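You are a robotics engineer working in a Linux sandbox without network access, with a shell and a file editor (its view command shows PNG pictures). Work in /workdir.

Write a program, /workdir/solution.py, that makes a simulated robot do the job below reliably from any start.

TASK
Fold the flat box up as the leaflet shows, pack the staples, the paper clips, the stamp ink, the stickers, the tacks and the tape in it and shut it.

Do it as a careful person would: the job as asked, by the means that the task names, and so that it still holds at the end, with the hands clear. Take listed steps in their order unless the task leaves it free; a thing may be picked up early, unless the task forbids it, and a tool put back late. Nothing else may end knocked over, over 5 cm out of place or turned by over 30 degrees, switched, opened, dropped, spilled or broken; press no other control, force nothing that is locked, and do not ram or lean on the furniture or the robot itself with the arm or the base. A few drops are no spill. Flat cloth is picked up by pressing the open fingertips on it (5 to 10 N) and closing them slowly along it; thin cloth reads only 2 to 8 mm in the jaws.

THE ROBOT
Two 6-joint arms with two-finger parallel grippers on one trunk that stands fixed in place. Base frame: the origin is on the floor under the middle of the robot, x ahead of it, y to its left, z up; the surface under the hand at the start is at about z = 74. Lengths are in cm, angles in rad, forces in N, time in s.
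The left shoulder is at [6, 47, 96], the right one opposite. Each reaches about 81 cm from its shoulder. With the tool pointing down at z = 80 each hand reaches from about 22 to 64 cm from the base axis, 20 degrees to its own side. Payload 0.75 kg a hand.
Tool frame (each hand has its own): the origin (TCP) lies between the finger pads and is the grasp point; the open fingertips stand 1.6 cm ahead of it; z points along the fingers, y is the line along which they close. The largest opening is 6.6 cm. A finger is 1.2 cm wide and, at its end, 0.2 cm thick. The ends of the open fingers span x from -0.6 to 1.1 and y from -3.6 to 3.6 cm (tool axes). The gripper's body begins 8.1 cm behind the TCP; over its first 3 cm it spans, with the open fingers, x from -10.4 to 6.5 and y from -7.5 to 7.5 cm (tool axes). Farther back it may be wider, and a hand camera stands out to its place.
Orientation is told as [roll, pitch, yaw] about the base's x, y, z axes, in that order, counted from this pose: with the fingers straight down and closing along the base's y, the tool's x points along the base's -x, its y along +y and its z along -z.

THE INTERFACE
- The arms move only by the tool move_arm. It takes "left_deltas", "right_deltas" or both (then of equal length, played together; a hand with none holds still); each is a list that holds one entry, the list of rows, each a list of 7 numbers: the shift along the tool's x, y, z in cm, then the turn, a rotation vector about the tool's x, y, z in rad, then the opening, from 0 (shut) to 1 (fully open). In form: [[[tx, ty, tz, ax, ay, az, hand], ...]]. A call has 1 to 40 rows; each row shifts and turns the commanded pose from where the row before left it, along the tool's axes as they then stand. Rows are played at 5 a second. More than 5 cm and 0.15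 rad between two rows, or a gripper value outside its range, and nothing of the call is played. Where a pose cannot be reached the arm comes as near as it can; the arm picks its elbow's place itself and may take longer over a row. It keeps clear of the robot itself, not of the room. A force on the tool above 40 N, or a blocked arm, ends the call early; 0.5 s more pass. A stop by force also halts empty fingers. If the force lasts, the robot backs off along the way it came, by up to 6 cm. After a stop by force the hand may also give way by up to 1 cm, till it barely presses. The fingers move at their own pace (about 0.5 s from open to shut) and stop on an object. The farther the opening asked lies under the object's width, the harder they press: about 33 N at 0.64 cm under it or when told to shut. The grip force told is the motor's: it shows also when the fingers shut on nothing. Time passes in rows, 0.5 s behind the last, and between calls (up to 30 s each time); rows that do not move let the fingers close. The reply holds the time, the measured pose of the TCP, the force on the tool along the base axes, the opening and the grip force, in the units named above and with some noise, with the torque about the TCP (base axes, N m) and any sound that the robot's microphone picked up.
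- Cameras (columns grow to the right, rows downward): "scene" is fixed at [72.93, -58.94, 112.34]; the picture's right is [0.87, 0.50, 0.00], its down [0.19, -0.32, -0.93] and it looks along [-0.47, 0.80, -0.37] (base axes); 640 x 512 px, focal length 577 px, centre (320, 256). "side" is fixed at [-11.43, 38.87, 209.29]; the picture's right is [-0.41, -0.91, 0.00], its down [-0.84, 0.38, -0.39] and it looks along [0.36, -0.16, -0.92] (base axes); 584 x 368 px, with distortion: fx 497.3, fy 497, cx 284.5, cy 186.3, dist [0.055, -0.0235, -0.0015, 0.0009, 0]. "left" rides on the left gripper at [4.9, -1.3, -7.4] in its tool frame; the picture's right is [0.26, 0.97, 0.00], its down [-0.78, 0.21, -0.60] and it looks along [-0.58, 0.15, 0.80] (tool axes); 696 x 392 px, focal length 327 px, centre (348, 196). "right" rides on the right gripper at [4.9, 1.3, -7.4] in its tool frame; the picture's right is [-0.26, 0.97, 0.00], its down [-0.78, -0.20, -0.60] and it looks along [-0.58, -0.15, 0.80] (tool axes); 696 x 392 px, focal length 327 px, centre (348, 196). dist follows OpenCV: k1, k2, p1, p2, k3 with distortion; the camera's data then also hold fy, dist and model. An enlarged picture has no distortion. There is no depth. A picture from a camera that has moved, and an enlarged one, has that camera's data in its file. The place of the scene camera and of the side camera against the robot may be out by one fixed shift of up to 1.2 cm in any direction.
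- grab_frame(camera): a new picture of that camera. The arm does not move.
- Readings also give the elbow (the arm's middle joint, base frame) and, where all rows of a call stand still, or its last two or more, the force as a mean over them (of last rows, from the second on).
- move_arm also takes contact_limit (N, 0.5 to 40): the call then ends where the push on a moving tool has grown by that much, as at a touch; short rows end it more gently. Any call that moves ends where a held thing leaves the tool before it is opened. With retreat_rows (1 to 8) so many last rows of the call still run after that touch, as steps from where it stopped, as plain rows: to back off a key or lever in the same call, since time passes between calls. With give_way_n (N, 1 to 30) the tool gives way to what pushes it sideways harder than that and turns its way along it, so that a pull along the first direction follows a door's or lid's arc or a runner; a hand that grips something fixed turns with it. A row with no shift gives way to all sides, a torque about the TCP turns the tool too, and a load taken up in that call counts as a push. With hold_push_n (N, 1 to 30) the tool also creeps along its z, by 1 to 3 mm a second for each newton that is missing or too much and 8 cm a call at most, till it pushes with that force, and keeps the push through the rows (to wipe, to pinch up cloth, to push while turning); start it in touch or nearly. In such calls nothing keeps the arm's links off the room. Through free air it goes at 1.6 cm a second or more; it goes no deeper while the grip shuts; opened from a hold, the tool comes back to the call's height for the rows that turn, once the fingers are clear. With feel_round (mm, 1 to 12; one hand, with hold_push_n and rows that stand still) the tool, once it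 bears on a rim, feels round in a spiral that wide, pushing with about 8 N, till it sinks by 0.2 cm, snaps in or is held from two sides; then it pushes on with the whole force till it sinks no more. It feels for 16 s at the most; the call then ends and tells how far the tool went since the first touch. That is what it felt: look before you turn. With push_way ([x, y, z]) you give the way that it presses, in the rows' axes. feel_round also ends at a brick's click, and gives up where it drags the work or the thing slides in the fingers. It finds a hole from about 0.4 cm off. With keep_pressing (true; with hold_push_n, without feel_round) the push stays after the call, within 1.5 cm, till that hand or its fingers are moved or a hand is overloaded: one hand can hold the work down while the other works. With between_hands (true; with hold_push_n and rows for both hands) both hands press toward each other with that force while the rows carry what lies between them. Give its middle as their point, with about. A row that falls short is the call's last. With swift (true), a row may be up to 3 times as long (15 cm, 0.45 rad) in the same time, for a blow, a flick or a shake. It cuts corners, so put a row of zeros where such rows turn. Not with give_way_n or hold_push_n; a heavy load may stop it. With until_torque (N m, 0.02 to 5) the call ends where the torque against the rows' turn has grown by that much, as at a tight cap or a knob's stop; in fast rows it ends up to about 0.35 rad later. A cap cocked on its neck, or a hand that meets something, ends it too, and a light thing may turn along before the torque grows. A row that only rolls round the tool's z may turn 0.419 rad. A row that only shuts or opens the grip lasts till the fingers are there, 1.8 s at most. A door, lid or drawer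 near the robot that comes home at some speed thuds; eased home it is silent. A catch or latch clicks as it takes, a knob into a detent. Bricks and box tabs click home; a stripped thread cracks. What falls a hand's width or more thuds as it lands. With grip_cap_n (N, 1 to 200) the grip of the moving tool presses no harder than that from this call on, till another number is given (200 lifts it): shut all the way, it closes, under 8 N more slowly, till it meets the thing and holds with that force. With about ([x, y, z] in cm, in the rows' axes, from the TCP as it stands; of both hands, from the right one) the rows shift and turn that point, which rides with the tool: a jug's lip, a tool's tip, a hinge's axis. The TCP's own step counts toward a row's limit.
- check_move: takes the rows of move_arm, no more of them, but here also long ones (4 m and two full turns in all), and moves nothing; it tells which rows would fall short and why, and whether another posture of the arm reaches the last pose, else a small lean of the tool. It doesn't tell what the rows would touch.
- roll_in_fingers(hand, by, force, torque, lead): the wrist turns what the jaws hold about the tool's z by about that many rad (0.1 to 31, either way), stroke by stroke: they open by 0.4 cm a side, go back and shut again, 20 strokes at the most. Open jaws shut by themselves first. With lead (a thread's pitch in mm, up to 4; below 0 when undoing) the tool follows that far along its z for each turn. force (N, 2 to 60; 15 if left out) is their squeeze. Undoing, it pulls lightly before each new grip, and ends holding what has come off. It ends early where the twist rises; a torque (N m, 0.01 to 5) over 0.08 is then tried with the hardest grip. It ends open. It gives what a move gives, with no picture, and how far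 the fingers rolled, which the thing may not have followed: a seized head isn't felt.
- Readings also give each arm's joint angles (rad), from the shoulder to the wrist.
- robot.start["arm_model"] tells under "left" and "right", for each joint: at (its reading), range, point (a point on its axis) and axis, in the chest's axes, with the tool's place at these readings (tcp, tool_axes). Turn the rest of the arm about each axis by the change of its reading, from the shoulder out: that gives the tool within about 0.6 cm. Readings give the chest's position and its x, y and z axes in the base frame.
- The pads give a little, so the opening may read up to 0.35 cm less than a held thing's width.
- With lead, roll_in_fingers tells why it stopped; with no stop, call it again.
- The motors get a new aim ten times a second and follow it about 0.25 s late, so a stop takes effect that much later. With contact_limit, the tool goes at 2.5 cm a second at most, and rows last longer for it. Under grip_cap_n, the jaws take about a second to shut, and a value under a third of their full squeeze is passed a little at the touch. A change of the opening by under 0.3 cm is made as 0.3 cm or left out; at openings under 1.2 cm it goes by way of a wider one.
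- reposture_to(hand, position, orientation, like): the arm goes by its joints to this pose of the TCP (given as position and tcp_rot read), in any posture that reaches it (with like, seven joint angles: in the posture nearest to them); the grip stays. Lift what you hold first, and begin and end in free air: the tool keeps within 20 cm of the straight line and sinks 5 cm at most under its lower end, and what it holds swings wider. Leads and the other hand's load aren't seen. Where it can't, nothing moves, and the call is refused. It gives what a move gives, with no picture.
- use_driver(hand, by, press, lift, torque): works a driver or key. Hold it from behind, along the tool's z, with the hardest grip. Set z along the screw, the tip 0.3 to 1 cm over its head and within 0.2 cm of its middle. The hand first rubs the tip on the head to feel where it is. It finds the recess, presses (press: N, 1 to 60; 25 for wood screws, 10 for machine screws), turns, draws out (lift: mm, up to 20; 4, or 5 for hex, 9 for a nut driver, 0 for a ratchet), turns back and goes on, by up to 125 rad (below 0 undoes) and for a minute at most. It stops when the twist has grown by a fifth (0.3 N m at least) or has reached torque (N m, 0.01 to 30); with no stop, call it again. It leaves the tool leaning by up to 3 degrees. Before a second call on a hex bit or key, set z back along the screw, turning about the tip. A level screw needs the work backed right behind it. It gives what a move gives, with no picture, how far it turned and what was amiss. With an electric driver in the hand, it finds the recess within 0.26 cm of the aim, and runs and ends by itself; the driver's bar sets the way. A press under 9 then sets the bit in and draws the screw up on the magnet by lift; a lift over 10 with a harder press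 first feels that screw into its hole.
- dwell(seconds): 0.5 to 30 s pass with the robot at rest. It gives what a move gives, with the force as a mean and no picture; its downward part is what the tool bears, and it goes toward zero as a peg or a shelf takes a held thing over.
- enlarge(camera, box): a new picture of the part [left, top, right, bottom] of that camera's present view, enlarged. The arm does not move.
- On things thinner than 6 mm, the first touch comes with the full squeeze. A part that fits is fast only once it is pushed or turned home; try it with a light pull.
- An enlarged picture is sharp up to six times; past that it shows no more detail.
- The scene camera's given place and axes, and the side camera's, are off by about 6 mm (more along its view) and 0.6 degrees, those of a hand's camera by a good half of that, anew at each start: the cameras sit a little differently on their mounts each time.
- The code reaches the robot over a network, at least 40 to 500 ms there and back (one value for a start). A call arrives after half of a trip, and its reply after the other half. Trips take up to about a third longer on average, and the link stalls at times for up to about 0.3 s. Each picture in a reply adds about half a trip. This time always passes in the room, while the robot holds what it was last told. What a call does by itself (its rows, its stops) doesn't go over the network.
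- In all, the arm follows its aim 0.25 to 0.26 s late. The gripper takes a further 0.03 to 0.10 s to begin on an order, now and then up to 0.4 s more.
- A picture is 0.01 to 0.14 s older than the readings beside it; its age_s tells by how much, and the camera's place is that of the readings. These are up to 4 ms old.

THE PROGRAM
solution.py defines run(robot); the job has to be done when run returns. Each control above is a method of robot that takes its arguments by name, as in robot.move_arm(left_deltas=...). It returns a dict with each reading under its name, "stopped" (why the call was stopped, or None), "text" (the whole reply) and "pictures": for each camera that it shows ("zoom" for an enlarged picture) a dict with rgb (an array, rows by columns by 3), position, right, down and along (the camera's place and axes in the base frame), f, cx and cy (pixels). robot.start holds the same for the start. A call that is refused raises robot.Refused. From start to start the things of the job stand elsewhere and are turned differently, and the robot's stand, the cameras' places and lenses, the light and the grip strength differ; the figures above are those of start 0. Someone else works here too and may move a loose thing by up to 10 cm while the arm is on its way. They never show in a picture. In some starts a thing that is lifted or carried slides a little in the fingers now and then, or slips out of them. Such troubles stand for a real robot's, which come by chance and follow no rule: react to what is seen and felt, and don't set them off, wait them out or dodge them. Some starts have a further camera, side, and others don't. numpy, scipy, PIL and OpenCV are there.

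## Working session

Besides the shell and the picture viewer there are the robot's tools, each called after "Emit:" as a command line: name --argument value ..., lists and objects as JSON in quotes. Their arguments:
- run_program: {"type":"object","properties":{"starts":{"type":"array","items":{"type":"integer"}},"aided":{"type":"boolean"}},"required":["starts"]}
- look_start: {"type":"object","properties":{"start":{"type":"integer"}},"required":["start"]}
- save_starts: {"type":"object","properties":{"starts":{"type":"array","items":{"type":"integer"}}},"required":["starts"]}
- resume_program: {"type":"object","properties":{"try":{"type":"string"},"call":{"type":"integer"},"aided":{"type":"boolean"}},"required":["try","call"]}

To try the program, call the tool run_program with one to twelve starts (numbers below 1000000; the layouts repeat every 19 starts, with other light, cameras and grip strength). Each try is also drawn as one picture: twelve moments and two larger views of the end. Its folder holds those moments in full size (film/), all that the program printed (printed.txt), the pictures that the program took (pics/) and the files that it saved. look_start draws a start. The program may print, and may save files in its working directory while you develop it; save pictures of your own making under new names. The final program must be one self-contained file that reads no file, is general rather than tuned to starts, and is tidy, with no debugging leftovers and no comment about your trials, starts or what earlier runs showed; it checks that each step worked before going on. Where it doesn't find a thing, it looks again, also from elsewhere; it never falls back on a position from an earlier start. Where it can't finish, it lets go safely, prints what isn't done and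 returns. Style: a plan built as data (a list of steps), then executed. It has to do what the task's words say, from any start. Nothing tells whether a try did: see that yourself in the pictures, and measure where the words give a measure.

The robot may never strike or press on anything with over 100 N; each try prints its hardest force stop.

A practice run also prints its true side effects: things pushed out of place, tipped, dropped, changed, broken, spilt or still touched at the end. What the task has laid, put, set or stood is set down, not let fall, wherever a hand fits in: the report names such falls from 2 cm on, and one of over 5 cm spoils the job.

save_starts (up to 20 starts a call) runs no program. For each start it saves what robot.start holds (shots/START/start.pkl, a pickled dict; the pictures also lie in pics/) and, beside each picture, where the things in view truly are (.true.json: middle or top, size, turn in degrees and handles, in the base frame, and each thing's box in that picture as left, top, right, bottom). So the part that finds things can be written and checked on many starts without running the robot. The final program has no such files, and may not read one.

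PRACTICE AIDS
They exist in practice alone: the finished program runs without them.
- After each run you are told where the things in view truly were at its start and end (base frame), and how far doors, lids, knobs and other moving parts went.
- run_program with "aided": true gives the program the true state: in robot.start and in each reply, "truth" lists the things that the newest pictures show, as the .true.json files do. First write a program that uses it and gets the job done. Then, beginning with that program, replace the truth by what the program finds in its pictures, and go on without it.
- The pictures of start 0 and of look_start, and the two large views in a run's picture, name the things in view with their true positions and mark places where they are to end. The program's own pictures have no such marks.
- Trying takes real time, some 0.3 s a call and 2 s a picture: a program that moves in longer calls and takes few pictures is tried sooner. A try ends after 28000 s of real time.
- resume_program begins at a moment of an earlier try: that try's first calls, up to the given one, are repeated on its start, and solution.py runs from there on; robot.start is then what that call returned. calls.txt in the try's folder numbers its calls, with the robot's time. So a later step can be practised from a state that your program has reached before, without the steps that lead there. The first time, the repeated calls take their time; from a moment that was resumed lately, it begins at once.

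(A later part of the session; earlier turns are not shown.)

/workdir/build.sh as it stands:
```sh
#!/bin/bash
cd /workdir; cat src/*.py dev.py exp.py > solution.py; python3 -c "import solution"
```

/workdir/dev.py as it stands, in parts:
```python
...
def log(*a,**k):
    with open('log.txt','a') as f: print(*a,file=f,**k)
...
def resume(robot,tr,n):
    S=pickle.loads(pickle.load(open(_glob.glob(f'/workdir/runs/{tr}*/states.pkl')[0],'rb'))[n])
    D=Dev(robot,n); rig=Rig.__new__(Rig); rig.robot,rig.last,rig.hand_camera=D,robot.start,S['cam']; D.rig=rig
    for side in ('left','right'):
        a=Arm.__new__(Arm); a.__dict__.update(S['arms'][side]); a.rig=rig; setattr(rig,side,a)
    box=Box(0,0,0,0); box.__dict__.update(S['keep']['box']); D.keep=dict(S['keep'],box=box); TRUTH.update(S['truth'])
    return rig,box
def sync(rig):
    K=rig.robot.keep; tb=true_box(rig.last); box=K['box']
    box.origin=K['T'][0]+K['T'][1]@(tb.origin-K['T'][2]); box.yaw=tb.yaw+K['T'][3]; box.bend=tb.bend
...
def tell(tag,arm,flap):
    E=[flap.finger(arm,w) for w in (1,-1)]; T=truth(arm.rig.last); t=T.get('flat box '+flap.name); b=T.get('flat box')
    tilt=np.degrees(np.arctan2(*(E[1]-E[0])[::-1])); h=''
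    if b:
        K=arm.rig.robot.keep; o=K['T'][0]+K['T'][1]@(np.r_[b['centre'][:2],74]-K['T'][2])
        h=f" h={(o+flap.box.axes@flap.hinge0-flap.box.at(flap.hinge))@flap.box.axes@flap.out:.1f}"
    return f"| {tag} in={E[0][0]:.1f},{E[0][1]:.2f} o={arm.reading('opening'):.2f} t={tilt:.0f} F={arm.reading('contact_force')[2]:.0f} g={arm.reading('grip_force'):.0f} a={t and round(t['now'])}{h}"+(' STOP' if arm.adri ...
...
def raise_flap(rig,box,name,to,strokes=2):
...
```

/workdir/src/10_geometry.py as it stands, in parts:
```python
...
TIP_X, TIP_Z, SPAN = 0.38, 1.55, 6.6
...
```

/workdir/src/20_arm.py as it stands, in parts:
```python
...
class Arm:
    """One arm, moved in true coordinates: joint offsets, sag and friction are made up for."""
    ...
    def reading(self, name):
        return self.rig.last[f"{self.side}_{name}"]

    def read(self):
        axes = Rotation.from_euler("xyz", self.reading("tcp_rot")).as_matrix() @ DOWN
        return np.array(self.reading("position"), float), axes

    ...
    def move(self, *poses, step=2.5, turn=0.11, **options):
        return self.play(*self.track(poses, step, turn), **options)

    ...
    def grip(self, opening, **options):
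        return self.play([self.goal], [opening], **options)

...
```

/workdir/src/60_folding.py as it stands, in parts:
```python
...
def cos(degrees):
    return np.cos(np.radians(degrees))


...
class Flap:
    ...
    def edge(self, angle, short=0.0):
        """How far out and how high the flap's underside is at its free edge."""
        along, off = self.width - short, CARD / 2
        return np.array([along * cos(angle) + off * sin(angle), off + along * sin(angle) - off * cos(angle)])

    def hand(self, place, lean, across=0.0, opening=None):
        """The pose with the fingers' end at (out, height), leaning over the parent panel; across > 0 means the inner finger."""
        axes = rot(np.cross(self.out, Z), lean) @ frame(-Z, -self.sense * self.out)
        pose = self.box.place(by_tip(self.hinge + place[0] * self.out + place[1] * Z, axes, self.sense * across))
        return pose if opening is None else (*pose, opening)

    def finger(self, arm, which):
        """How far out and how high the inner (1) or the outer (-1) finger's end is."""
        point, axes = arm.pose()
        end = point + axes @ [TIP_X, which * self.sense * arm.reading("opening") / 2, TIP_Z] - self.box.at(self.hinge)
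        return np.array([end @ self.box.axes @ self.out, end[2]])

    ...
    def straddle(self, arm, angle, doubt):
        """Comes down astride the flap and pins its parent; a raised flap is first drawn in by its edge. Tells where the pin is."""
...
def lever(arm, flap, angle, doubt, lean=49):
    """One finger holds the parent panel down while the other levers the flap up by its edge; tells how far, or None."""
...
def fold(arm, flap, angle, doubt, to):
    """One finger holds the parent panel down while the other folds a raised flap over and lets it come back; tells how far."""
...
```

```bash
cd /workdir && cat src/60_folding.py dev.py exp.py; cat tmp/old_folding.py
```

```text
# ---------------------------------------------------------------- folding flaps

def rest_after(angle):
    """Where a crease springs back to after it has been bent so far."""
    return max(0.0, 0.6 * (angle - 14))


def cos(degrees):
    return np.cos(np.radians(degrees))


def sin(degrees):
    return np.sin(np.radians(degrees))


class Flap:
    """A flap that rises from a panel lying on the table, and one place along its crease to work at."""

    def __init__(self, box, crease, out, width):
        self.box, self.width = box, width
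        self.hinge, self.out = np.array([*crease, 0.0]), np.array([*out, 0.0])
        self.sense, self.press = 1, 16

    def edge(self, angle, short=0.0):
        """How far out and how high the flap's underside is at its free edge."""
        along, off = self.width - short, CARD / 2
        return np.array([along * cos(angle) + off * sin(angle), off + along * sin(angle) - off * cos(angle)])

    def hand(self, place, lean, across=0.0, opening=None):
        """The pose with the fingers' end at (out, height), leaning over the parent panel; across > 0 means the inner finger."""
        axes = rot(np.cross(self.out, Z), lean) @ frame(-Z, -self.sense * self.out)
        pose = self.box.place(by_tip(self.hinge + place[0] * self.out + place[1] * Z, axes, self.sense * across))
        return pose if opening is None else (*pose, opening)

    def finger(self, arm, which):
        """How far out and how high the inner (1) or the outer (-1) finger's end is."""
        point, axes = arm.pose()
        end = point + axes @ [TIP_X, which * self.sense * arm.reading("opening") / 2, TIP_Z] - self.box.at(self.hinge)
        return np.array([end @ self.box.axes @ self.out, end[2]])

    def choose_sense(self, arm, lean):
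        def effort(sense):
            self.sense = sense
            return arm.effort([self.hand((self.width / 2, 7), 0), self.hand((self.width / 2, 0), -5), self.hand((-1.5, 2), lean)])

        self.sense = min((1, -1), key=effort)

    def straddle(self, arm, angle, doubt):
        """Comes down astride the flap and pins its parent; a raised flap is first drawn in by its edge. Tells where the pin is."""
        reach, height = self.edge(angle)
        beside = reach - 0.1 * height if angle else reach + (SPAN - reach) * 0.4
        if angle:
            arm.move(*[self.hand((reach + doubt + 0.3, z), -2, -SPAN / 2, SPAN) for z in (height + 1, 1.0)], grip_cap_n=200)
            self.hinge -= self.out * doubt
        pin = np.array([beside - SPAN, CARD])
        arm.move(self.hand(pin + [0, 0.6], -2, SPAN / 2, SPAN), step=1.5 if angle else 2.5, grip_cap_n=200)
        arm.settle()
        arm.push = (-Z * self.press, self.sense * SPAN / 3)
        arm.move(self.hand(pin, -2.5, SPAN / 2), step=0.3)
        self.press = np.clip(self.press + 0.8 * (26 - arm.reading("contact_force")[2]), 12, 24)
        log(tell('press', arm, self), end=' ')
        return np.array([pin[0], np.clip(self.finger(arm, 1)[1], 0, 0.6)])


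def lever(arm, flap, angle, doubt, lean=49):
    """One finger holds the parent panel down while the other levers the flap up by its edge; tells how far, or None."""
    pin = flap.straddle(arm, angle, doubt)
    reach, height = flap.edge(angle)
    least = reach - 1.2
    arm.grip(least, grip_cap_n=7)
    gap, reached = arm.reading("opening"), None
    if gap > least + 0.5:
        flap.hinge += flap.out * (flap.finger(arm, -1)[0] - reach + 0.1 * height + 0.1)
        log(tell('shut', arm, flap), end=' ')
        pin[0] = flap.finger(arm, 1)[0]
        arm.push = (-Z * flap.press, flap.sense * gap / 2)
        arm.move(*[flap.hand(pin, share * (lean + 2.5) - 2.5, gap / 2 - 0.3 * share) for share in np.linspace(0, 1, 15)[1:] ** 1.2], turn=0.147)
        gap, pin[0] = arm.reading("opening"), flap.finger(arm, 1)[0]
        if gap > least + 0.3 or angle:
            reached = lean + (np.degrees(np.arccos(np.clip((gap + 0.5 + pin[0] * cos(lean)) / flap.width, 0, 0.9))) if angle else 2)
        log(tell(f'tilt {reached and round(reached)}', arm, flap))
        arm.push, eased = Arm.push, min(gap + 1.0, SPAN)
        arm.move(flap.hand(pin, lean, gap / 2, gap), flap.hand(pin + [0, 0.3], lean, eased / 2, eased), turn=0.147, grip_cap_n=200)
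    arm.push = Arm.push
    arm.move(flap.hand(pin + [1.0, 2.5], 20 if reached else 0, SPAN / 2, SPAN), turn=0.147, grip_cap_n=200)
    return reached


def fold(arm, flap, angle, doubt, to):
    """One finger holds the parent panel down while the other folds a raised flap over and lets it come back; tells how far."""
    pin, height = flap.straddle(arm, angle, doubt), flap.edge(angle)[1]

    def between(a):
        edge, face = flap.edge(a) - pin, flap.edge(a, 1.6) - pin
        early = np.degrees(np.arctan2(edge[1], edge[0]) - np.arcsin(min(height * (1 - (a - angle) / 150) / np.linalg.norm(edge), 1)))
        lean = np.clip(np.degrees(np.arctan2(face[1], face[0])), 0, 50)
        lean = np.clip(early, 0, lean) if a < 115 else lean
        across, up = np.array([cos(lean), sin(lean)]), np.array([-sin(lean), cos(lean)])
        points = np.array([flap.edge(a, short) - pin for short in np.linspace(0, flap.width, 40)])
        points = points[points @ up > -0.05]
        gap = min(np.max(points @ across - 0.1 * points @ up) - 0.2, SPAN)
        return flap.hand(pin, lean, gap / 2, gap), edge @ across

    arc = []
    for a in np.linspace(angle, to, int((to - angle) / 9) + 2)[1:]:
        pose, room = between(a)
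        if room < 0.35:
            break
        arc.append(pose)
        reached = a
    arm.push = (-Z * (flap.press + 3), flap.sense * 2.0)
    arm.move(*arc, turn=0.147, step=1.0)
    log(tell(f'over {reached:.0f}', arm, flap), end=' ')
    arm.push = (-Z * 12, flap.sense * 2.0)
    arm.move(*[between(a)[0] for a in np.linspace(reached, rest_after(reached) - 8, 6)[1:]], turn=0.147, step=1.0)
    log(tell('back', arm, flap))
    arm.push = Arm.push
    arm.move(flap.hand((flap.edge(rest_after(reached))[0] - 0.8, 3), 5, 0, SPAN), flap.hand((0, 7), 0), turn=0.147)
    return reached


def turn_ear(arm, box, s, t, begin=0, to=156):
    """Pinches an ear of a raised side (s: left -1, right 1; t: front -1, back 1) and turns it in."""
    tilt = rot(Y, s * (90 - min(box.bend[f"{'left' if s < 0 else 'right'} side"], 86)))

    def pose(angle, sense, height=3.55):
        point = [s * 10.15, 0, CARD / 2] + tilt @ [-s * 4.3 * sin(angle), t * (8.25 + 4.3 * cos(angle)), height]
        return box.place(by_tip(point, tilt @ rot(Z, s * t * angle) @ frame(-Z, sense * X)))

    sense = min((1, -1), key=lambda k: arm.effort([pose(a, k) for a in np.linspace(begin, to, 5)]))
    path = [pose(a, sense, 3.3) for a in np.linspace(begin, to, 12)[1:]]
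    start = pose(begin, sense)
    arm.begin([start, *path], 4.5, box.origin[2] + 10)
    arm.move(start)
    arm.grip(0)
    held = arm.reading("opening") > 0.1
    if held:
        arm.push = (-Z * 8, 0.0)
        arm.move(*path, turn=0.147)
        say('ear', arm, box)
        arm.push = Arm.push
        arm.move(*[pose(a, sense) for a in np.linspace(to, rest_after(to), 7)[1:]], turn=0.147)
    arm.grip(3.0)
    arm.rise(box.origin[2] + 10)
    return held


def slide_box(arm, box, x, y, yaw):
    """Pinches a raised side and slides the box to a new place."""
    def pose(share, s, sense):
        there = Box(*(box.origin + share * (np.array([x, y, box.origin[2]]) - box.origin)), box.yaw + share * (yaw - box.yaw))
        return there.place(by_tip((s * 10.2, 0, 3.4), frame(-Z, sense * X)))

    way = min(((s, sense) for s in (1, -1) for sense in (1, -1) if box.bend["left side" if s < 0 else "right side"] > 60), key=lambda k: arm.effort([pose(0, *k), pose(1, *k)]))
    arm.begin([pose(0, *way), pose(1, *way)], 4.5, box.origin[2] + 10)
    arm.move(pose(0, *way))
    arm.grip(0)
    held = arm.reading("opening") > 0.1
    if held:
        arm.move(*[pose(share, *way) for share in (0.25, 0.5, 0.75, 1)], step=1.5, turn=0.06)
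        box.origin[:2], box.yaw = (x, y), yaw
    arm.grip(3.0)
    arm.rise(box.origin[2] + 10)
    return held


# ---- dev helpers
import pickle, time
np.set_printoptions(precision=2,suppress=True,linewidth=220)
def log(*a,**k):
    with open('log.txt','a') as f: print(*a,file=f,**k)
TRUTH={}; LAST={}
SHORT={'front wall':'FW','wall top':'WT','inner wall':'IW','back wall':'BW','lid':'LID','lid flap':'FLAP','left side':'LS','right side':'RS','left front ear':'LFE','right front ear':'RFE','left back ear':'LBE','right back ear':'RBE','left lid wing':'LW','right lid wing':'RW'}
def truth(r):
    for t in r.get('truth') or []: TRUTH[t['name']]=t
    return {t['name']:t for t in r.get('truth') or []}
def true_box(r):
    truth(r); t=TRUTH['flat box']; yaw=t['yaw']
    ps=[(t2['pivot'],PANELS[n[9:]][1]) for n,t2 in truth(r).items() if n[9:] in ('front wall','back wall','left side','right side') ]
    if ps and abs(t['tilt'])<2:
        ys=[]
        for P,p in ps:
            d=np.array(P[:2])-t['centre'][:2]; ys.append((np.degrees(np.arctan2(d[1],d[0])-np.arctan2(p[1],p[0]))-yaw+180)%360-180)
        yaw+=np.clip(np.mean(ys),-0.5,0.5)
    b=Box(t['centre'][0],t['centre'][1],74.0,yaw)
    for n,t2 in TRUTH.items():
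        if 'now' in t2: b.bend[n[9:]]=t2['now']
    return b
def say(tag,arm,box=None):
    r=arm.rig.last; T=truth(r); p,R=arm.pose(); tip=p+R@[TIP_X,0,TIP_Z]
    if box is not None: tip=box.axes.T@(tip-box.origin)
    b=T.get('flat box'); extra=[l for l in r['text'].split('\n') if not l.startswith(('t:','left_','right_','chest','stops so far','left joints','right joints'))]
    D=arm.rig.robot; n=''
    if isinstance(D,Dev): D.mark(); n=f'#{D.n} '
    log(f"{n}{tag} t={r['t']:.0f} {arm.side[0]} tip={tip} miss={np.round(arm.miss(),1)} F={np.round(arm.reading('contact_force')).astype(int)} o={arm.reading('opening'):.2f}/{arm.reading('grip_force'):.0f}",
        b and f"box={b['centre'][0]},{b['centre'][1]},{b['yaw']:.0f},{b['tilt']:.0f}",' '.join(f"{SHORT[n[9:]]}={t['now']:.0f}" for n,t in T.items() if 'now' in t and abs(t['now']-LAST.get(n,0))>0.9),*['>>'+e[:150] for e in extra])
    for n,t in T.items():
        if 'now' in t and abs(t['now']-LAST.get(n,0))>0.9: LAST[n]=t['now']
def zoom(rig,cam,P,half):
    v=TRUTH.get(cam) or rig.picture(cam); u=v.project(np.array(P,float)); H,W=v.rgb.shape[:2]
    w=half*v.focal[0]/((np.array(P)-v.point)@v.axes[:,2]); h=w*H/W
    u=np.clip(u,[w,h],[W-w,H-h])
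    return rig.robot.enlarge(camera=cam,box=[int(max(0,u[0]-w)),int(max(0,u[1]-h)),int(min(W,u[0]+w)),int(min(H,u[1]+h))])['pictures']['zoom']['rgb']
def save_state(rig,name='state.pkl',**more):
    pickle.dump(dict(arms={a.side:{k:v for k,v in a.__dict__.items() if k!='rig'} for a in (rig.left,rig.right)},cam=rig.hand_camera,**more),open(name,'wb'))
def load_state(robot,path):
    S=pickle.load(open('/workdir/runs/'+path,'rb'))
    rig=Rig.__new__(Rig); rig.robot,rig.last,rig.hand_camera=robot,robot.start,S['cam']
    for side in ('left','right'):
        a=Arm.__new__(Arm); a.__dict__.update(S['arms'][side]); a.rig=rig; setattr(rig,side,a)
    box=Box(0,0,0,0); box.__dict__.update(S['box'])
    return rig,box,S
import copy, glob as _glob
class Dev:
    """Counts calls and keeps the program's state after each, for resuming."""
    def __init__(s,robot,n=0): s.__dict__.update(r=robot,n=n,keep={},states={},rig=None)
    def __getattr__(s,k):
        f=getattr(s.r,k)
        if k in ('start','Refused'): return f
        def g(**a):
            s.n+=1
            r=f(**a)
            if k=='move_arm' and s.rig is not None and not r['stopped']:
                for arm in (s.rig.left,s.rig.right):
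                    if arm.side+'_deltas' in a:
                        q=np.delete(np.array(r[arm.side+'_joint angles']),2)
                        with open('strain.txt','a') as fh: print(HANDED[arm.side],int(arm.adrift),*q,*nearest_posture(arm.side,*arm.aim,q),*r[arm.side+'_contact_force'],*r[arm.side+'_torque'],file=fh)
            return r
        return g
    def snap(s): pass
    def mark(s):
        rig=s.rig
        s.states[s.n]=pickle.dumps(dict(arms={a.side:{k:v for k,v in a.__dict__.items() if k!='rig'} for a in (rig.left,rig.right)},cam=rig.hand_camera,
            keep={k:(v.__dict__ if isinstance(v,Box) else v) for k,v in s.keep.items()},truth=TRUTH))
        pickle.dump(s.states,open('states.pkl','wb'))
def resume(robot,tr,n):
    S=pickle.loads(pickle.load(open(_glob.glob(f'/workdir/runs/{tr}*/states.pkl')[0],'rb'))[n])
    D=Dev(robot,n); rig=Rig.__new__(Rig); rig.robot,rig.last,rig.hand_camera=D,robot.start,S['cam']; D.rig=rig
    for side in ('left','right'):
        a=Arm.__new__(Arm); a.__dict__.update(S['arms'][side]); a.rig=rig; setattr(rig,side,a)
    box=Box(0,0,0,0); box.__dict__.update(S['keep']['box']); D.keep=dict(S['keep'],box=box); TRUTH.update(S['truth'])
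    return rig,box
def sync(rig):
    K=rig.robot.keep; tb=true_box(rig.last); box=K['box']
    box.origin=K['T'][0]+K['T'][1]@(tb.origin-K['T'][2]); box.yaw=tb.yaw+K['T'][3]; box.bend=tb.bend
def tie(rig,box):
    tb=true_box(rig.last); rig.robot.keep.update(box=box,T=(box.origin.copy(),rot(Z,box.yaw-tb.yaw),tb.origin.copy(),box.yaw-tb.yaw))
def prologue(robot):
    D=Dev(robot); rig=Rig(D); D.rig=rig; L,R=rig.left,rig.right
    box=true_box(robot.start); tb=true_box(robot.start)
    park(R); M=[]
    for arm in (L,R):
        for q in lookouts(arm,box,6):
            arm.swing(q,SPAN)
            if arm.adrift: arm.rezero()
            v=arm.picture(); m=lock_on_blank(v,box); M.append((arm,v,m))
            e=calibrate(rig,box,M)
        park(arm)
    for arm in (L,R): log(round(e,2),np.degrees(arm.offset),arm.mount[:3],np.degrees(arm.mount[3:]),box.origin,round(box.yaw,1))
    pickle.dump([(a.side,v.joints,m) for a,v,m in M],open('matches.pkl','wb'))
    log('true',tb.origin,tb.yaw)
    tie(rig,box); say('== calibrated',L,box)
    return rig,box
def tell(tag,arm,flap):
    E=[flap.finger(arm,w) for w in (1,-1)]; T=truth(arm.rig.last); t=T.get('flat box '+flap.name); b=T.get('flat box')
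    tilt=np.degrees(np.arctan2(*(E[1]-E[0])[::-1])); h=''
    if b:
        K=arm.rig.robot.keep; o=K['T'][0]+K['T'][1]@(np.r_[b['centre'][:2],74]-K['T'][2])
        h=f" h={(o+flap.box.axes@flap.hinge0-flap.box.at(flap.hinge))@flap.box.axes@flap.out:.1f}"
    return f"| {tag} in={E[0][0]:.1f},{E[0][1]:.2f} o={arm.reading('opening'):.2f} t={tilt:.0f} F={arm.reading('contact_force')[2]:.0f} g={arm.reading('grip_force'):.0f} a={t and round(t['now'])}{h}"+(' STOP' if arm.adrift else '')
FLAPS={'left side':((-10.15,0),(-1,0),5.35),'right side':((10.15,0),(1,0),5.35),'inner wall':((0,-14.65),(0,-1),5.15),'lid flap':((0,30.45),(0,1),4.5),'left lid wing':((-9.7,23),(-1,0),4.55),'right lid wing':((9.7,23),(1,0),4.55)}
def flap_of(box,name):
    f=Flap(box,*FLAPS[name]); f.name=name; f.hinge0=f.hinge.copy(); return f
def raise_flap(rig,box,name,to,strokes=2):
  for attempt in range(3):
    L=rig.left; f=flap_of(box,name); f.choose_sense(L,49); a=0
    L.begin([f.hand((f.width/2,2),0)],SPAN,box.origin[2]+8)
    for k in range(strokes):
        a=lever(L,f,a,0.5)
        if a is None: log('FAILED'); break
        a=rest_after(a)
    else:
        while to and a<rest_after(to)-3: a=rest_after(fold(L,f,a,0.5,to))
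    L.rise(box.origin[2]+8); say('== '+name,L,box); sync(rig)
    if a is not None: break
def run(robot):
    rig,box=resume(robot,'048',61); L=rig.left; sync(rig)
    raise_flap(rig,box,'right side',154)
    for s,t in ((1,-1),(-1,-1),(1,1),(-1,1)):
        ok=turn_ear(L,box,s,t,-2,159); say(f'== ear {ok}',L,box); sync(rig)
    raise_flap(rig,box,'inner wall',0,1)
# ---------------------------------------------------------------- folding flaps

def rest_after(angle):
    """Where a crease springs back to after it has been bent so far."""
    return max(0.0, 0.6 * (angle - 14))


def cos(degrees):
    return np.cos(np.radians(degrees))


def sin(degrees):
    return np.sin(np.radians(degrees))


class Flap:
    """A flap that rises from a panel lying on the table, and one place along its crease to work at."""

    def __init__(self, box, crease, out, width, ledge=0.9):
        self.box, self.width, self.ledge = box, width, ledge
        self.hinge, self.out = np.array([*crease, CARD / 2]), np.array([*out, 0.0])
        self.sense, self.clear = 1, 10

    def point(self, out, height):
        return np.r_[(self.hinge + out * self.out)[:2], height]

    def edge(self, angle, short=0.0):
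        """How far out and how high the flap's free edge is at an angle."""
        return (self.width - short) * np.array([cos(angle), sin(angle)]) + [0, CARD / 2]

    def hand(self, place, lean, across=0.0, opening=None):
        """The pose with the fingers' end at (out, height), leaning over the parent panel; across > 0 means the inner finger."""
        axes = rot(np.cross(self.out, Z), lean) @ frame(-Z, -self.sense * self.out)
        pose = self.box.place(by_tip(self.point(*place), axes, self.sense * across))
        return pose if opening is None else (*pose, opening)

    def finger(self, arm, which):
        """How far out the inner (1) or the outer (-1) finger's end is."""
        point, axes = arm.pose()
        end = point + axes @ [TIP_X, which * self.sense * arm.reading("opening") / 2, TIP_Z]
        return (end - self.box.at(self.hinge)) @ (self.box.axes @ self.out)

    def choose_sense(self, arm, lean):
        def effort(sense):
            self.sense = sense
            return arm.effort([self.hand((self.width / 2, 12), 0), self.hand((self.width / 2, 0), -5), self.hand((-3, 1.5), lean)])

        self.sense = min((1, -1), key=effort)


def lever_up(arm, flap, angle, enough, lean=48):
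    """One finger holds the parent panel down while the other levers the flap up by its edge, stroke by stroke, until the
    jaws have shut to less than enough. Tells where the inner finger then is, or None."""
    wide = min(flap.width + flap.ledge, SPAN)
    near = far = flap.edge(angle)[0]

    def outer(out, z, tilt):
        return flap.hand((out, z), tilt, -wide / 2, wide)

    flap.choose_sense(arm, lean)
    arm.begin([outer(far + 1.2, 1.0, -7)], wide, flap.box.origin[2] + flap.clear)
    for stroke in range(7):
        arm.move(outer(far + 0.9, 1.2, -7), outer(far + 0.8, 0.5, -7))
        if not stroke:
            arm.settle()
        arm.push = (-Z * 6, -flap.sense * wide / 2)
        arm.move(outer(far + 0.8, 0, -7), outer(near - 0.3 - 0.016 * angle, 0, -7), step=0.4)
        edge = flap.finger(arm, -1) - 0.2
        arm.push = (-Z * 26, flap.sense * wide / 5)
        arm.move(outer(edge, 0, -3.0), turn=0.03)
        say('press', arm, flap.box)
        gap = arm.reading("opening") - 0.3
        inner, drift = edge - (wide + gap) / 2 - 0.1, 1.3 if angle < 15 else 0.6
        rows = arm.rows(*arm.track([(*outer(edge - 0.03, 0, -3.0)[:2], 0)], 5, 1))
        arm.push = (-Z * 26, flap.sense * gap / 2)
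        shares = np.linspace(0, 1, int((lean + 3) / 8.4) + 2)[1:]
        rows += arm.rows(*arm.track([flap.hand((inner - drift * s, CARD), s * (lean + 3) - 3, (gap - 0.6 * s) / 2) for s in shares], 5, 1))
        arm.rig.play({arm: rows}, grip_cap_n=14)
        say('tilt', arm, flap.box)
        gap, inner = arm.reading("opening"), flap.finger(arm, 1)
        held = gap > 0.1 and arm.reading("grip_force") > 4 or 0.5 < gap and angle > 28
        if held and gap < enough:
            return inner
        arm.push = Arm.push
        if held:
            angle = max(angle, rest_after(angle + lean))
            eased = min(gap + 1.0, SPAN)
            arm.move(flap.hand((inner, CARD), lean, gap / 2), flap.hand((inner, CARD + 0.2), lean, eased / 2, eased), step=0.5, grip_cap_n=200)
            near, far = inner + flap.edge(angle + 4)[0], inner + 1.4 + flap.edge(angle - 4)[0]
        else:
            arm.move(flap.hand((inner + 1, 3.2), lean, 0, gap), grip_cap_n=200)
            near, far = edge - drift - 1.5, edge + 0.2
        arm.move(outer(far + 0.9, 2.0 + 0.1 * wide * lean / 10, lean / 2), outer(far + 0.9, 2.0, -7), turn=0.147)
        say('back', arm, flap.box)
    arm.rise(flap.box.origin[2] + flap.clear)
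    return None


def fold_up(arm, flap, angle=0.0, lean=52):
    """Levers a flap up until the jaws get it by its faces, and bends it over; tells whether that worked."""
    inner = lever_up(arm, flap, angle, flap.width - 1.6)
    if inner is None:
        return False
    arm.push = (-Z * 12, 0.0)
    arm.move(flap.hand((inner, CARD), lean - 4, min(arm.reading("opening"), 1.0) / 2), flap.hand((inner, CARD), lean, CARD / 2), step=0.5)
    say('clamp', arm, flap.box)
    held = 0.1 < arm.reading("opening") < 0.8
    arm.push = Arm.push
    arm.move(flap.hand((inner, CARD + 0.2), lean / 2, CARD / 2), flap.hand((0, CARD + 0.4), -5, CARD / 2), step=1.0)
    arm.move(flap.hand((0.7, 1.2), -5, 0, 4.5), grip_cap_n=200)
    arm.move(flap.hand((0.7, flap.clear), 0))
    return held


def fold_flat(arm, flap, angle, to=172, hold=0):
    """One finger holds the parent panel down while the other folds a raised flap right over and lets it come back."""
    reach, height = flap.edge(angle)
    beside = reach + CARD / 2 - 0.13 * height
    inner = np.array([beside - SPAN, CARD])

    def between(a):
        way = flap.edge(a, 1.5) + CARD / 2 * np.array([sin(a), -cos(a)]) - inner
        gap = min(np.linalg.norm(way), SPAN)
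        return flap.hand(inner, np.degrees(np.arctan2(way[1], way[0])), gap / 2, gap)

    flap.choose_sense(arm, 40)
    start = flap.hand((reach + 1.0, height), 0, -SPAN / 2)
    arm.begin([start], SPAN, flap.box.origin[2] + flap.clear)
    arm.move(start, flap.hand((reach + 0.9, 1.5), -2, -SPAN / 2), flap.hand((beside, 0.7), -2, -SPAN / 2), step=1.5)
    arm.settle()
    arm.push = (-Z * 26, flap.sense * SPAN / 2)
    arm.move(flap.hand(inner, 3, SPAN / 2), step=0.3)
    say('press', arm, flap.box)
    arc = [flap.hand(inner, 25, SPAN / 2, SPAN), *[between(a) for a in np.linspace(110, to, 6)]]
    arm.push = (-Z * 26, flap.sense * 2.0)
    arm.move(*arc, turn=0.12, step=0.6)
    say('over', arm, flap.box)
    if hold:
        arm.rig.last = arm.rig.robot.dwell(seconds=hold)
        say('held', arm, flap.box)
    arm.push = (-Z * 14, flap.sense * 2.0)
    arm.move(*arc[-2::-1], flap.hand(inner, 3, SPAN / 2, SPAN), turn=0.147, step=1.0)
    say('back', arm, flap.box)
    arm.push = Arm.push
    arm.move(flap.hand(inner + [0, 1.2], 0, SPAN / 2), flap.hand(inner + [1.5, 2.5], 0, SPAN / 2))
    arm.rise(flap.box.origin[2] + flap.clear)


def turn_ear(arm, box, s, t, begin=0, to=156):
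    """Pinches an ear of a raised side (s: left -1, right 1; t: front -1, back 1) and turns it in."""
    tilt = rot(Y, s * (90 - min(box.bend[f"{'left' if s < 0 else 'right'} side"], 86)))

    def pose(angle, sense, height=3.55):
        point = [s * 10.15, 0, CARD / 2] + tilt @ [-s * 4.3 * sin(angle), t * (8.25 + 4.3 * cos(angle)), height]
        return box.place(by_tip(point, tilt @ rot(Z, s * t * angle) @ frame(-Z, sense * X)))

    sense = min((1, -1), key=lambda k: arm.effort([pose(a, k) for a in np.linspace(begin, to, 5)]))
    path = [pose(a, sense, 3.3) for a in np.linspace(begin, to, 12)[1:]]
    start = pose(begin, sense)
    arm.begin([start, *path], 4.5, box.origin[2] + 10)
    arm.move(start)
    arm.grip(0)
    held = arm.reading("opening") > 0.1
    if held:
        arm.move(*path, turn=0.147)
        say('ear', arm, box)
        arm.move(*[pose(a, sense) for a in np.linspace(to, rest_after(to), 7)[1:]], turn=0.147)
    arm.grip(3.0)
    arm.rise(box.origin[2] + 10)
    return held


def slide_box(arm, box, x, y, yaw):
    """Pinches a raised side and slides the box to a new place."""
    def pose(share, s, sense):
        there = Box(*(box.origin + share * (np.array([x, y, box.origin[2]]) - box.origin)), box.yaw + share * (yaw - box.yaw))
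        return there.place(by_tip((s * 10.2, 0, 3.4), frame(-Z, sense * X)))

    way = min(((s, sense) for s in (1, -1) for sense in (1, -1) if box.bend["left side" if s < 0 else "right side"] > 60), key=lambda k: arm.effort([pose(0, *k), pose(1, *k)]))
    arm.begin([pose(0, *way), pose(1, *way)], 4.5, box.origin[2] + 10)
    arm.move(pose(0, *way))
    arm.grip(0)
    held = arm.reading("opening") > 0.1
    if held:
        arm.move(*[pose(share, *way) for share in (0.25, 0.5, 0.75, 1)], step=1.5, turn=0.06)
        box.origin[:2], box.yaw = (x, y), yaw
    arm.grip(3.0)
    arm.rise(box.origin[2] + 10)
    return held


def front_stroke(arm, box, angle, lean=48, to=97):
    """One finger holds the floor down while the other levers the front wall up by its knuckle."""
    flap = Flap(box, (0, -8.65), (0, -1), 6.15)
    knuckle = 6.0 * cos(angle) + 0.15 - 0.2 * 6.0 * sin(angle)

    def outer(out, z, tilt):
        return flap.hand((out, z), tilt, -SPAN / 2, SPAN)

    flap.choose_sense(arm, lean)
    over = max(0.0, 5.15 * cos(angle + box.bend["wall top"] + box.bend["inner wall"]))
    tilt = -7 - 4 * over
    arm.begin([outer(knuckle + over + 1.0, 1.0, tilt)], SPAN, box.origin[2] + 11)
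    arm.move(outer(knuckle + over + 1.0, 1.2, tilt), outer(knuckle + 0.8, 0.5, tilt))
    arm.settle()
    arm.push = (-Z * 6, -flap.sense * SPAN / 2)
    arm.move(outer(knuckle + 0.8, 0, tilt), outer(knuckle - 0.3, 0, tilt), step=0.4)
    say('drag', arm, box)
    edge = flap.finger(arm, -1) - 0.2
    arm.push = (-Z * 26, flap.sense * SPAN / 5)
    arm.move(outer(edge + 0.07 * 6 * sin(angle), 0, -3.0), turn=0.07)
    say('press', arm, box)
    gap = arm.reading("opening") - 0.3
    inner = flap.finger(arm, 1) + 0.05
    ledge = SPAN - knuckle - 0.07 * 6 * sin(angle)
    least = (ledge + 6.15 * cos(to)) * cos(lean) + (6.15 * sin(to) - 0.15) * sin(lean) - 0.25
    drift = 1.3 if angle < 15 else 0.6
    rows = arm.rows(*arm.track([(*forward(arm.side, arm.goal), least)], 5, 1))
    arm.push = (-Z * 26, flap.sense * gap / 2)
    shares = np.linspace(0, 1, int((lean + 3) / 8.4) + 2)[1:]
    rows += arm.rows(*arm.track([flap.hand((inner - drift * s, CARD), s * (lean + 3) - 3, (gap - 0.6 * s) / 2) for s in shares], 5, 1))
    arm.rig.play({arm: rows}, grip_cap_n=14)
    say(f'tilt {ledge:.2f} {least:.2f}', arm, box)
    inner = flap.finger(arm, 1)
    gap, inner = arm.reading("opening"), flap.finger(arm, 1)
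    arm.push = (-Z * 14, flap.sense * SPAN / 2)
    back = [(lean * (1 - s), gap + (SPAN - gap) * s) for s in np.linspace(0, 1, 8)[1:]]
    arm.move(*[flap.hand((inner, CARD), tilt + 2, wide / 2, wide) for tilt, wide in back], turn=0.147, grip_cap_n=200)
    say('back', arm, box)
    arm.push = Arm.push
    arm.rise(box.origin[2] + 11)
    return gap < least + 0.3


def roll_front(arm, box, angle, bend):
    """A fingertip draws the inner wall over the ears and down; then the jaws press the wall together."""
    flap = Flap(box, (0, -8.65), (0, -1), 6.15)
    gap = 5.6

    def spot(wall, way, radius=4.1):
        return np.array([6.0 * cos(wall) + radius * cos(way) + 0.15 * sin(way), 0.15 + 6.0 * sin(wall) + radius * sin(way) - 0.15 * cos(way)])

    def inner(place, wide=gap):
        return flap.hand(place, 0, wide / 2, wide)

    first = spot(angle, angle + bend)
    flap.choose_sense(arm, 0)
    arm.begin([inner(first)], gap, box.origin[2] + 11)
    arm.move(inner(first + [0, 0.8]))
    arm.settle()
    say('over', arm, box)
    for wall, way, drag in ((angle + 7, angle + bend + 15, 0.5), (68, 86 + bend, 0.9), (80, 100 + bend, 1.1), (90, 118 + bend, 1.2), (90, 212, 1.0)):
        arm.move(inner(spot(wall, way) - [drag, 0]), step=0.6)
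        say('roll', arm, box)
```

```bash
cd /workdir && for d in runs/046* runs/047* runs/048* runs/049*; do echo $d; cut -c1-330 $d/log.txt; done
```

```text
runs/046_start11
| press in=-0.2,0.32 o=6.51 t=-3 F=20 g=0 a=0 h=0.0 | shut in=-0.0,0.34 o=5.77 t=-3 F=16 g=3 a=0 h=0.2 | tilt in=0.0,0.46 o=4.18 t=48 F=20 g=0 a=0 h=0.3
FAILED
#38 == left side t=75 l tip=[-14.45  -0.13   6.47] miss=[-0.1 -0.1 -0.1] F=[ 1  0 -2] o=6.59/0 box=42.5,23.5,-3,0 
runs/047_start11
| press in=-0.5,0.32 o=6.55 t=-2 F=25 g=0 a=0 h=0.0 | shut in=-0.3,0.31 o=5.51 t=-2 F=21 g=7 a=0 h=0.1 | tilt in=-0.0,0.53 o=4.96 t=50 F=28 g=6 a=52 h=0.1
| press in=-1.5,0.33 o=6.51 t=-2 F=26 g=0 a=22 h=0.2 | shut in=-1.6,0.37 o=6.36 t=-2 F=22 g=8 a=22 h=0.2 | tilt in=-1.3,0.58 o=4.70 t=49 F=20 g=2 a=87 h=0.2
FAILED
#43 == left side t=93 l tip=[-10.17  -0.08   7.4 ] miss=[ 0.1 -0.2  0.5] F=[ 1  1 -1] o=6.59/0 box=44.2,23.5,-3,0 LS=42
runs/048_start11
| press in=-0.4,0.32 o=6.55 t=-1 F=26 g=0 a=0 h=0.0 | shut in=-0.3,0.31 o=5.51 t=-2 F=21 g=8 a=0 h=0.1 | tilt 51 in=-0.0,0.52 o=4.96 t=50 F=24 g=10 a=51 h=0.1
| press in=-1.3,0.34 o=6.55 t=-2 F=26 g=0 a=22 h=-0.3 | shut in=-0.9,0.31 o=5.62 t=-2 F=23 g=9 a=22 h=0.1 | tilt 81 in=-0.8,0.50 o=4.51 t=49 F=24 g=4 a=83 h=0.1
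| press in=-2.5,0.37 o=6.55 t=-2 F=27 g=0 a=40 h=-0.2 | over 150 in=-2.3,0.41 o=1.33 t=51 F=27 g=5 a=142 h=0.1 | back in=-3.0,0.46 o=5.62 t=22 F=8 g=0 a=74 h=-0.6
#54 == left side t=110 l tip=[-8.83  0.16  7.02] miss=[-0.1  0.2  0. ] F=[ 2 -2 -1] o=6.59/0 box=44.7,23.0,-2,0 LS=74
#61 == slide t=120 l tip=[-10.18  -0.08   8.41] miss=[ 0.  -0.1 -0. ] F=[ 0  1 -1] o=3.00/0 box=38.5,26.0,0,0 
| press in=-0.9,0.44 o=6.47 t=-3 F=22 g=0 a=0 h=0.0 | shut in=-0.9,0.41 o=6.18 t=-2 F=22 g=7 a=0 h=-0.1 | tilt None in=-1.1,0.61 o=4.03 t=48 F=16 g=0 a=3 h=-0.4
FAILED
#72 == right side t=142 l tip=[13.35  0.08  6.15] miss=[-0.3  0.1 -0.3] F=[ 0  0 -2] o=6.59/0 box=38.4,26.0,1,0 RS=3
runs/049_start11
| press in=-0.9,0.46 o=6.51 t=-2 F=20 g=0 a=0 h=0.1 | shut in=-0.8,0.46 o=6.07 t=-2 F=21 g=4 a=0 h=-0.2 | tilt None in=-1.0,0.63 o=3.92 t=47 F=18 g=0 a=3 h=-0.4
FAILED
#72 == right side t=143 l tip=[13.79  0.28  6.23] miss=[-0.1  0.3 -0.2] F=[ 0 -1 -1] o=6.36/0 box=38.6,26.0,1,0 RS=3
| press in=-0.8,0.52 o=6.47 t=-3 F=22 g=0 a=3 h=0.0 | shut in=-0.7,0.44 o=5.92 t=-2 F=21 g=6 a=3 h=-0.0 | tilt None in=-0.7,0.62 o=4.25 t=48 F=18 g=0 a=10 h=-0.6
FAILED
#83 == right side t=165 l tip=[14.07 -0.3   6.27] miss=[-0.  -0.3 -0.2] F=[ 1  0 -2] o=6.59/0 box=38.3,25.9,1,0 RS=10
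| press in=-0.7,0.48 o=6.51 t=-3 F=21 g=0 a=10 h=0.0 | shut in=0.0,0.51 o=5.25 t=-3 F=20 g=9 a=10 h=-0.0 | tilt 51 in=0.0,0.59 o=4.88 t=49 F=26 g=8 a=60 h=-0.2
| press in=-1.9,0.44 o=6.59 t=-2 F=24 g=0 a=26 h=-0.0 | shut in=-1.7,0.48 o=6.40 t=-2 F=26 g=6 a=27 h=0.1 | tilt 105 in=-2.0,0.67 o=3.74 t=47 F=16 g=0 a=105 h=-0.2
| press in=-3.8,0.40 o=6.51 t=-3 F=22 g=0 a=52 h=-2.0 | over 154 in=-3.6,0.48 o=1.29 t=50 F=24 g=0 a=135 h=-2.0 | back in=-3.9,0.49 o=5.55 t=11 F=17 g=0 a=71 h=-2.2
#109 == right side t=218 l tip=[9.6  0.34 7.01] miss=[0.2 0.3 0. ] F=[-1 -1 -1] o=6.55/0 box=35.1,26.3,-1,0 RS=71 RFE=-1 RBE=-1
#114 ear t=234 l tip=[ 9.78 -4.48  3.92] miss=[-0.  -0.2  0.1] F=[-3 -2 12] o=0.18/33 box=35.2,26.8,-2,0 RFE=156 LS=73
#117 == ear True t=239 l tip=[ 7.53 -8.32  8.64] miss=[ 0.3  0.2 -0. ] F=[-1  0 -2] o=3.00/0 box=35.3,26.9,-2,0 RFE=81
#122 == ear False t=248 l tip=[-10.83 -12.64   8.79] miss=[ 0.2 -0.1  0.3] F=[-1  0 -1] o=3.00/0 box=35.3,26.9,-2,0 
#127 ear t=260 l tip=[9.83 3.93 4.02] miss=[-0.  -0.3  0.2] F=[-2 -2  9] o=0.18/33 box=35.8,26.5,0,0 RBE=157
#130 == ear True t=266 l tip=[7.56 8.84 8.75] miss=[0.2 0.4 0.1] F=[ 0  0 -2] o=3.00/0 box=36.2,26.9,-1,0 RBE=81 RS=70
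#135 == ear False t=274 l tip=[-11.1   12.67   8.73] miss=[0.1 0.1 0.2] F=[ 0  0 -1] o=3.00/0 box=36.2,26.9,-1,0 
| press in=-1.0,0.34 o=6.55 t=-3 F=20 g=0 a=0 h=0.1 | shut in=-1.0,0.33 o=6.10 t=-3 F=20 g=6 a=0 h=-0.1 | tilt None in=-1.2,0.41 o=3.89 t=48 F=17 g=0 a=-1 h=-0.3
FAILED
#145 == inner wall t=297 l tip=[ -0.17 -18.04   6.36] miss=[-0.2  0.1 -0.1] F=[ 0  0 -2] o=6.59/0 box=35.9,26.8,0,0 WT=2
| press in=-1.0,0.36 o=6.59 t=-3 F=20 g=1 a=0 h=0.0 | shut in=-1.3,0.35 o=6.33 t=-3 F=20 g=5 a=0 h=-0.2 | tilt None in=-1.2,0.53 o=3.77 t=48 F=16 g=0 a=-1 h=-0.5
FAILED
#153 == inner wall t=315 l tip=[ -0.08 -18.18   6.33] miss=[-0.1 -0.  -0.1] F=[ 0  1 -2] o=6.33/0 box=35.9,26.9,-1,0 IW=-1
| press in=-1.1,0.38 o=6.47 t=-3 F=20 g=0 a=-1 h=0.0 | shut in=-0.7,0.34 o=5.74 t=-3 F=18 g=6 a=-1 h=-0.1 | tilt None in=-0.6,0.53 o=3.89 t=48 F=19 g=0 a=-1 h=-0.3
FAILED
#162 == inner wall t=336 l tip=[  0.   -18.83   6.6 ] miss=[-0.  -0.1  0.2] F=[ 0  0 -1] o=6.59/0 box=35.9,26.9,-2,0 WT=1
```

View /workdir/start0/pics/000_scene.png

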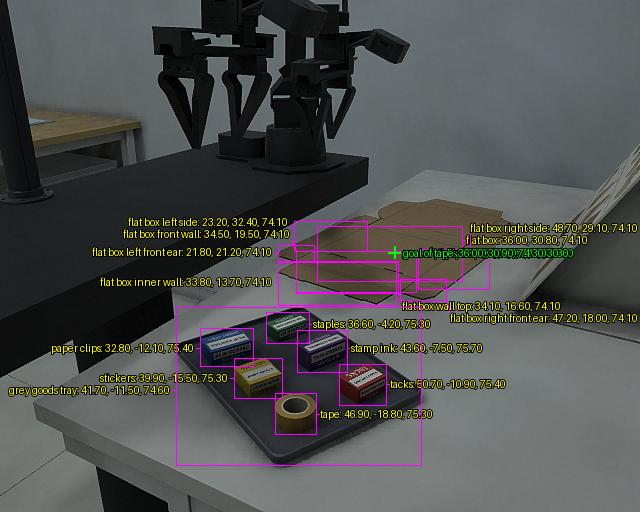

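```bash
cd /workdir && for d in runs/*; do echo $d $(stat -c '%y' $d/printed.txt | cut -c12-19) $(stat -c '%y' $d/calls.txt | cut -c12-19) $(ls -lt --time-style=full-iso $d | tail -1 | awk '{print substr($7,1,8)}') $(tail -1 $d/calls.txt | cut -c1-40); done; ls runs/049_start11; cat tools.py model.py
```

```text
runs/002_start13 00:31:21 00:00:00 00:00:00 7 4.0 s enlarge
runs/003_start11 00:33:52 00:00:00 00:00:00 18 24.2 s move_arm
runs/004_start11 00:34:59 00:00:00 00:00:00 18 14.8 s grab_frame
runs/005_start11 00:37:04 00:00:00 00:00:00 14 26.5 s move_arm
runs/006_start2 00:38:39 00:00:00 00:00:00 19 28.6 s enlarge
runs/007_start13 00:40:06 00:00:00 00:00:00 25 18.9 s check_move
runs/008_start11 00:41:35 00:00:00 00:00:00 104 130.4 s grab_frame
runs/009_start13 00:45:14 00:00:00 00:00:00 256 476.9 s move_arm
runs/010_start11 00:54:25 00:00:00 00:00:00 25 41.1 s move_arm
runs/011_start11 00:56:07 00:00:00 00:00:00 44 70.8 s move_arm
runs/012_start11 00:57:48 00:00:00 00:00:00 58 88.6 s move_arm
runs/013_start11 01:01:19 00:00:00 00:00:00 52 82.9 s grab_frame
runs/014_start11 01:02:39 00:00:00 00:00:00 49 88.7 s grab_frame
runs/015_start11 01:04:14 00:00:00 00:00:00 56 107.3 s grab_frame
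runs/016_start11 01:07:45 00:00:00 00:00:00 62 127.9 s grab_frame
runs/017_start11 01:10:56 00:00:00 00:00:00 76 149.1 s grab_frame
runs/018_start11 01:14:15 00:00:00 00:00:00 82 171.0 s grab_frame
runs/019_start11 01:21:09 00:00:00 00:00:00 70 152.8 s move_arm
runs/020_start11 01:23:30 00:00:00 00:00:00 118 243.3 s move_arm
runs/021_start11 01:24:15 00:00:00 00:00:00 102 195.7 s move_arm
runs/022_start11 01:27:26 00:00:00 00:00:00 116 250.4 s move_arm
runs/023_start11 01:28:22 00:00:00 00:00:00 123 262.5 s move_arm
runs/024_start11 01:33:30 00:00:00 00:00:00 127 269.7 s move_arm
runs/025_start11 01:37:32 00:00:00 00:00:00 113 256.1 s move_arm
runs/026_start11 01:39:50 00:00:00 00:00:00 108 247.0 s move_arm
runs/027_start11 01:43:49 00:00:00 00:00:00 188 394.5 s move_arm
runs/028_start11 01:51:05 00:00:00 00:00:00 170 401.9 s move_arm
runs/029_start11 02:05:30 00:00:00 00:00:00 175 419.1 s move_arm
runs/030_start11 02:07:43 00:00:00 00:00:00 202 477.6 s grab_frame
runs/031_start11 02:18:48 00:00:00 00:00:00 244 569.6 s grab_frame
runs/032_start11 02:28:40 00:00:00 00:00:00 250 565.0 s enlarge
runs/033_start11 02:32:32 00:00:00 00:00:00 220 504.3 s grab_frame
runs/034_start11 02:38:24 00:00:00 00:00:00 189 423.1 s move_arm
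runs/035_start11 02:39:57 00:00:00 00:00:00 205 452.3 s move_arm
runs/036_start11 02:41:53 00:00:00 00:00:00 202 490.5 s dwell
runs/037_start11 02:47:53 00:00:00 00:00:00 260 579.0 s move_arm
runs/038_start11 02:49:20 00:00:00 00:00:00 274 595.9 s enlarge
runs/039_start11 02:56:11 00:00:00 00:00:00 145 330.4 s move_arm
runs/040_start11 02:56:50 00:00:00 00:00:00 227 496.6 s move_arm
runs/041_start11 03:01:32 00:00:00 00:00:00 205 470.1 s move_arm
runs/042_start11 03:23:07 00:00:00 00:00:00 76 158.3 s move_arm
runs/043_start11 03:24:34 00:00:00 00:00:00 142 322.2 s move_arm
runs/044_start5 03:38:44 00:00:00 00:00:00 122 195.1 s move_arm
runs/045_start7 03:40:14 00:00:00 00:00:00 120 25.9 s check_move
runs/046_start11 03:46:07 00:00:00 00:00:00 38 75.1 s move_arm
runs/047_start11 03:48:07 00:00:00 00:00:00 43 93.2 s move_arm
runs/048_start11 03:49:17 00:00:00 00:00:00 72 142.1 s move_arm
runs/049_start11 03:52:07 00:00:00 00:00:00 162 335.5 s move_arm
calls.txt
film
film.png
log.txt
printed.txt
solution.py
states.pkl
strain.txt
import json, cv2, numpy as np, glob, sys, os
sys.path.insert(0,'/workdir')
def load(path):
    p=json.load(open(path[:-4]+'.json'))
    for k in ('position','right','down','along'): p[k]=np.array(p[k],float)
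    p['rgb']=cv2.imread(path)[:,:,::-1].copy(); return p
def bright(im,g=0.7):
    im=im.astype(float); im=im/np.percentile(im,99.5); return (np.clip(im,0,1)**g*255).astype('uint8')
def sheet(ims,cols,w,out='/workdir/tmp/a.png'):
    ims=[cv2.resize(i,(w,int(w*i.shape[0]/i.shape[1])),interpolation=cv2.INTER_AREA if w<i.shape[1] else cv2.INTER_CUBIC) for i in ims]
    while len(ims)%cols: ims.append(np.zeros_like(ims[-1]))
    rows=[]
    for i in range(0,len(ims),cols):
        h=max(j.shape[0] for j in ims[i:i+cols])
        rows.append(np.hstack([cv2.copyMakeBorder(j,0,h-j.shape[0],0,0,0) for j in ims[i:i+cols]]))
    cv2.imwrite(out,np.vstack(rows))
def mirror(half): return half+[(-u,v) for u,v in half[::-1]]
PANELS={
 'base':(None,None,None,mirror([(10.15,-8.65),(10.15,8.65)])),
 'front wall':('base',(0,-8.65),(-1,0),mirror([(10.3,-14.05),(10.3,-8.65)])),
 'wall top':('front wall',(0,-14.05),(-1,0),mirror([(9.9,-14.65),(9.9,-14.05)])),
 'inner wall':('wall top',(0,-14.65),(-1,0),mirror([(3.8,-19.8),(4.0,-20.1),(7.2,-20.1),(7.4,-19.8),(9.6,-19.8),(9.9,-14.65)])),
 'back wall':('base',(0,8.65),(1,0),mirror([(10.2,8.65),(10.2,14.05)])),
 'lid':('back wall',(0,14.05),(1,0),mirror([(9.8,14.05),(9.8,30.45)])),
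 'lid flap':('lid',(0,30.45),(1,0),mirror([(9.25,30.45),(8.1,34.95)])),
}
for n,s in (('left',-1),('right',1)):
    PANELS[n+' side']=('base',(s*10.15,0),(0,-s),[(s*u,v) for u,v in [(10.15,-8.4),(15.5,-8.4),(15.5,8.4),(10.15,8.4)]][::s])
    for e,t in (('front',-1),('back',1)):
        PANELS[f'{n} {e} ear']=(n+' side',(0,t*8.25),(t,0),[(s*u,t*v) for u,v in [(10.45,8.4),(15.3,8.4),(15.3,12.4),(14.35,14.36),(10.45,14.36)]][::s*t])
    PANELS[n+' lid wing']=('lid',(s*9.7,0),(0,-s),[(s*u,v) for u,v in [(9.8,14.7),(10.6,14.9),(11.6,15.5),(12.5,16.5),(13.5,18),(14.25,19.65),(14.25,28),(9.8,29.75)]][::s])
def panel_frames(ang):
    T={'base':(np.eye(3),np.zeros(3))}
    for n,(par,piv,ax,_) in PANELS.items():
        if par is None: continue
        R=rot(ax+(0,),ang.get(n,0.)); p=np.array(piv+(0.,)); Rp,tp=T[par]
        T[n]=(Rp@R,tp+Rp@(p-R@p))
    return T
```

```bash
cd /workdir && python3 - <<'P'
import re
s=open('src/60_folding.py').read()
old=s[s.index('def lever('):s.index('def fold(')]
new='''def lever(arm, flap, angle, doubt, lean=49):
    """One finger holds the parent panel down while the other levers the flap up by its edge; tells how far, or None."""
    pin = flap.straddle(arm, angle, doubt)
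    reach, height = flap.edge(angle)
    least = reach - (1.2 if angle else 0.45)
    arm.grip(least, grip_cap_n=8 if angle else SQUEEZE)
    gap, reached = arm.reading("opening"), None
    if gap > least + (0.5 if angle else 0.1):
        flap.hinge += flap.out * (flap.finger(arm, -1)[0] - reach + 0.1 * height + 0.1)
        log(tell('shut', arm, flap), end=' ')
        pin[0] = flap.finger(arm, 1)[0]
        arm.push = (-Z * flap.press, flap.sense * gap / 2)
        shares = np.linspace(0, 1, 9 if not angle else 15)[1:] ** (1.0 if not angle else 1.2)
        shut = least if angle else reach - 1.2
        arm.move(*[flap.hand(pin, share * (lean + 2.5) - 2.5, gap / 2 - 0.3 * share, least + (shut - least) * share) for share in shares], turn=0.147)
        gap, pin[0] = arm.reading("opening"), flap.finger(arm, 1)[0]
        if gap > shut + 0.3 or angle:
            reached = lean + (np.degrees(np.arccos(np.clip((gap + 0.5 + pin[0] * cos(lean)) / flap.width, 0, 0.9))) if angle else 2)
        log(tell(f'tilt {reached and round(reached)}', arm, flap))
        arm.push, eased = Arm.push, min(gap + 1.0, SPAN)
        arm.move(flap.hand(pin, lean, gap / 2, gap), flap.hand(pin + [0, 0.3], lean, eased / 2, eased), turn=0.147, grip_cap_n=200)
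    arm.push = Arm.push
    arm.move(flap.hand(pin + [1.0, 2.5], 20 if reached else 0, SPAN / 2, SPAN), turn=0.147, grip_cap_n=200)
    return reached


'''
open('src/60_folding.py','w').write(s.replace(old,new))
P
cat > exp.py <<'P'
SQUEEZE=13
def run(robot):
    rig,box=resume(robot,'048',61); L=rig.left; sync(rig)
    for name in ('inner wall','right side','lid flap','right lid wing'):
        try: raise_flap(rig,box,name,0,1)
        except Trouble as e: log(name,e)
P
./build.sh
```

```text
(no output)
```

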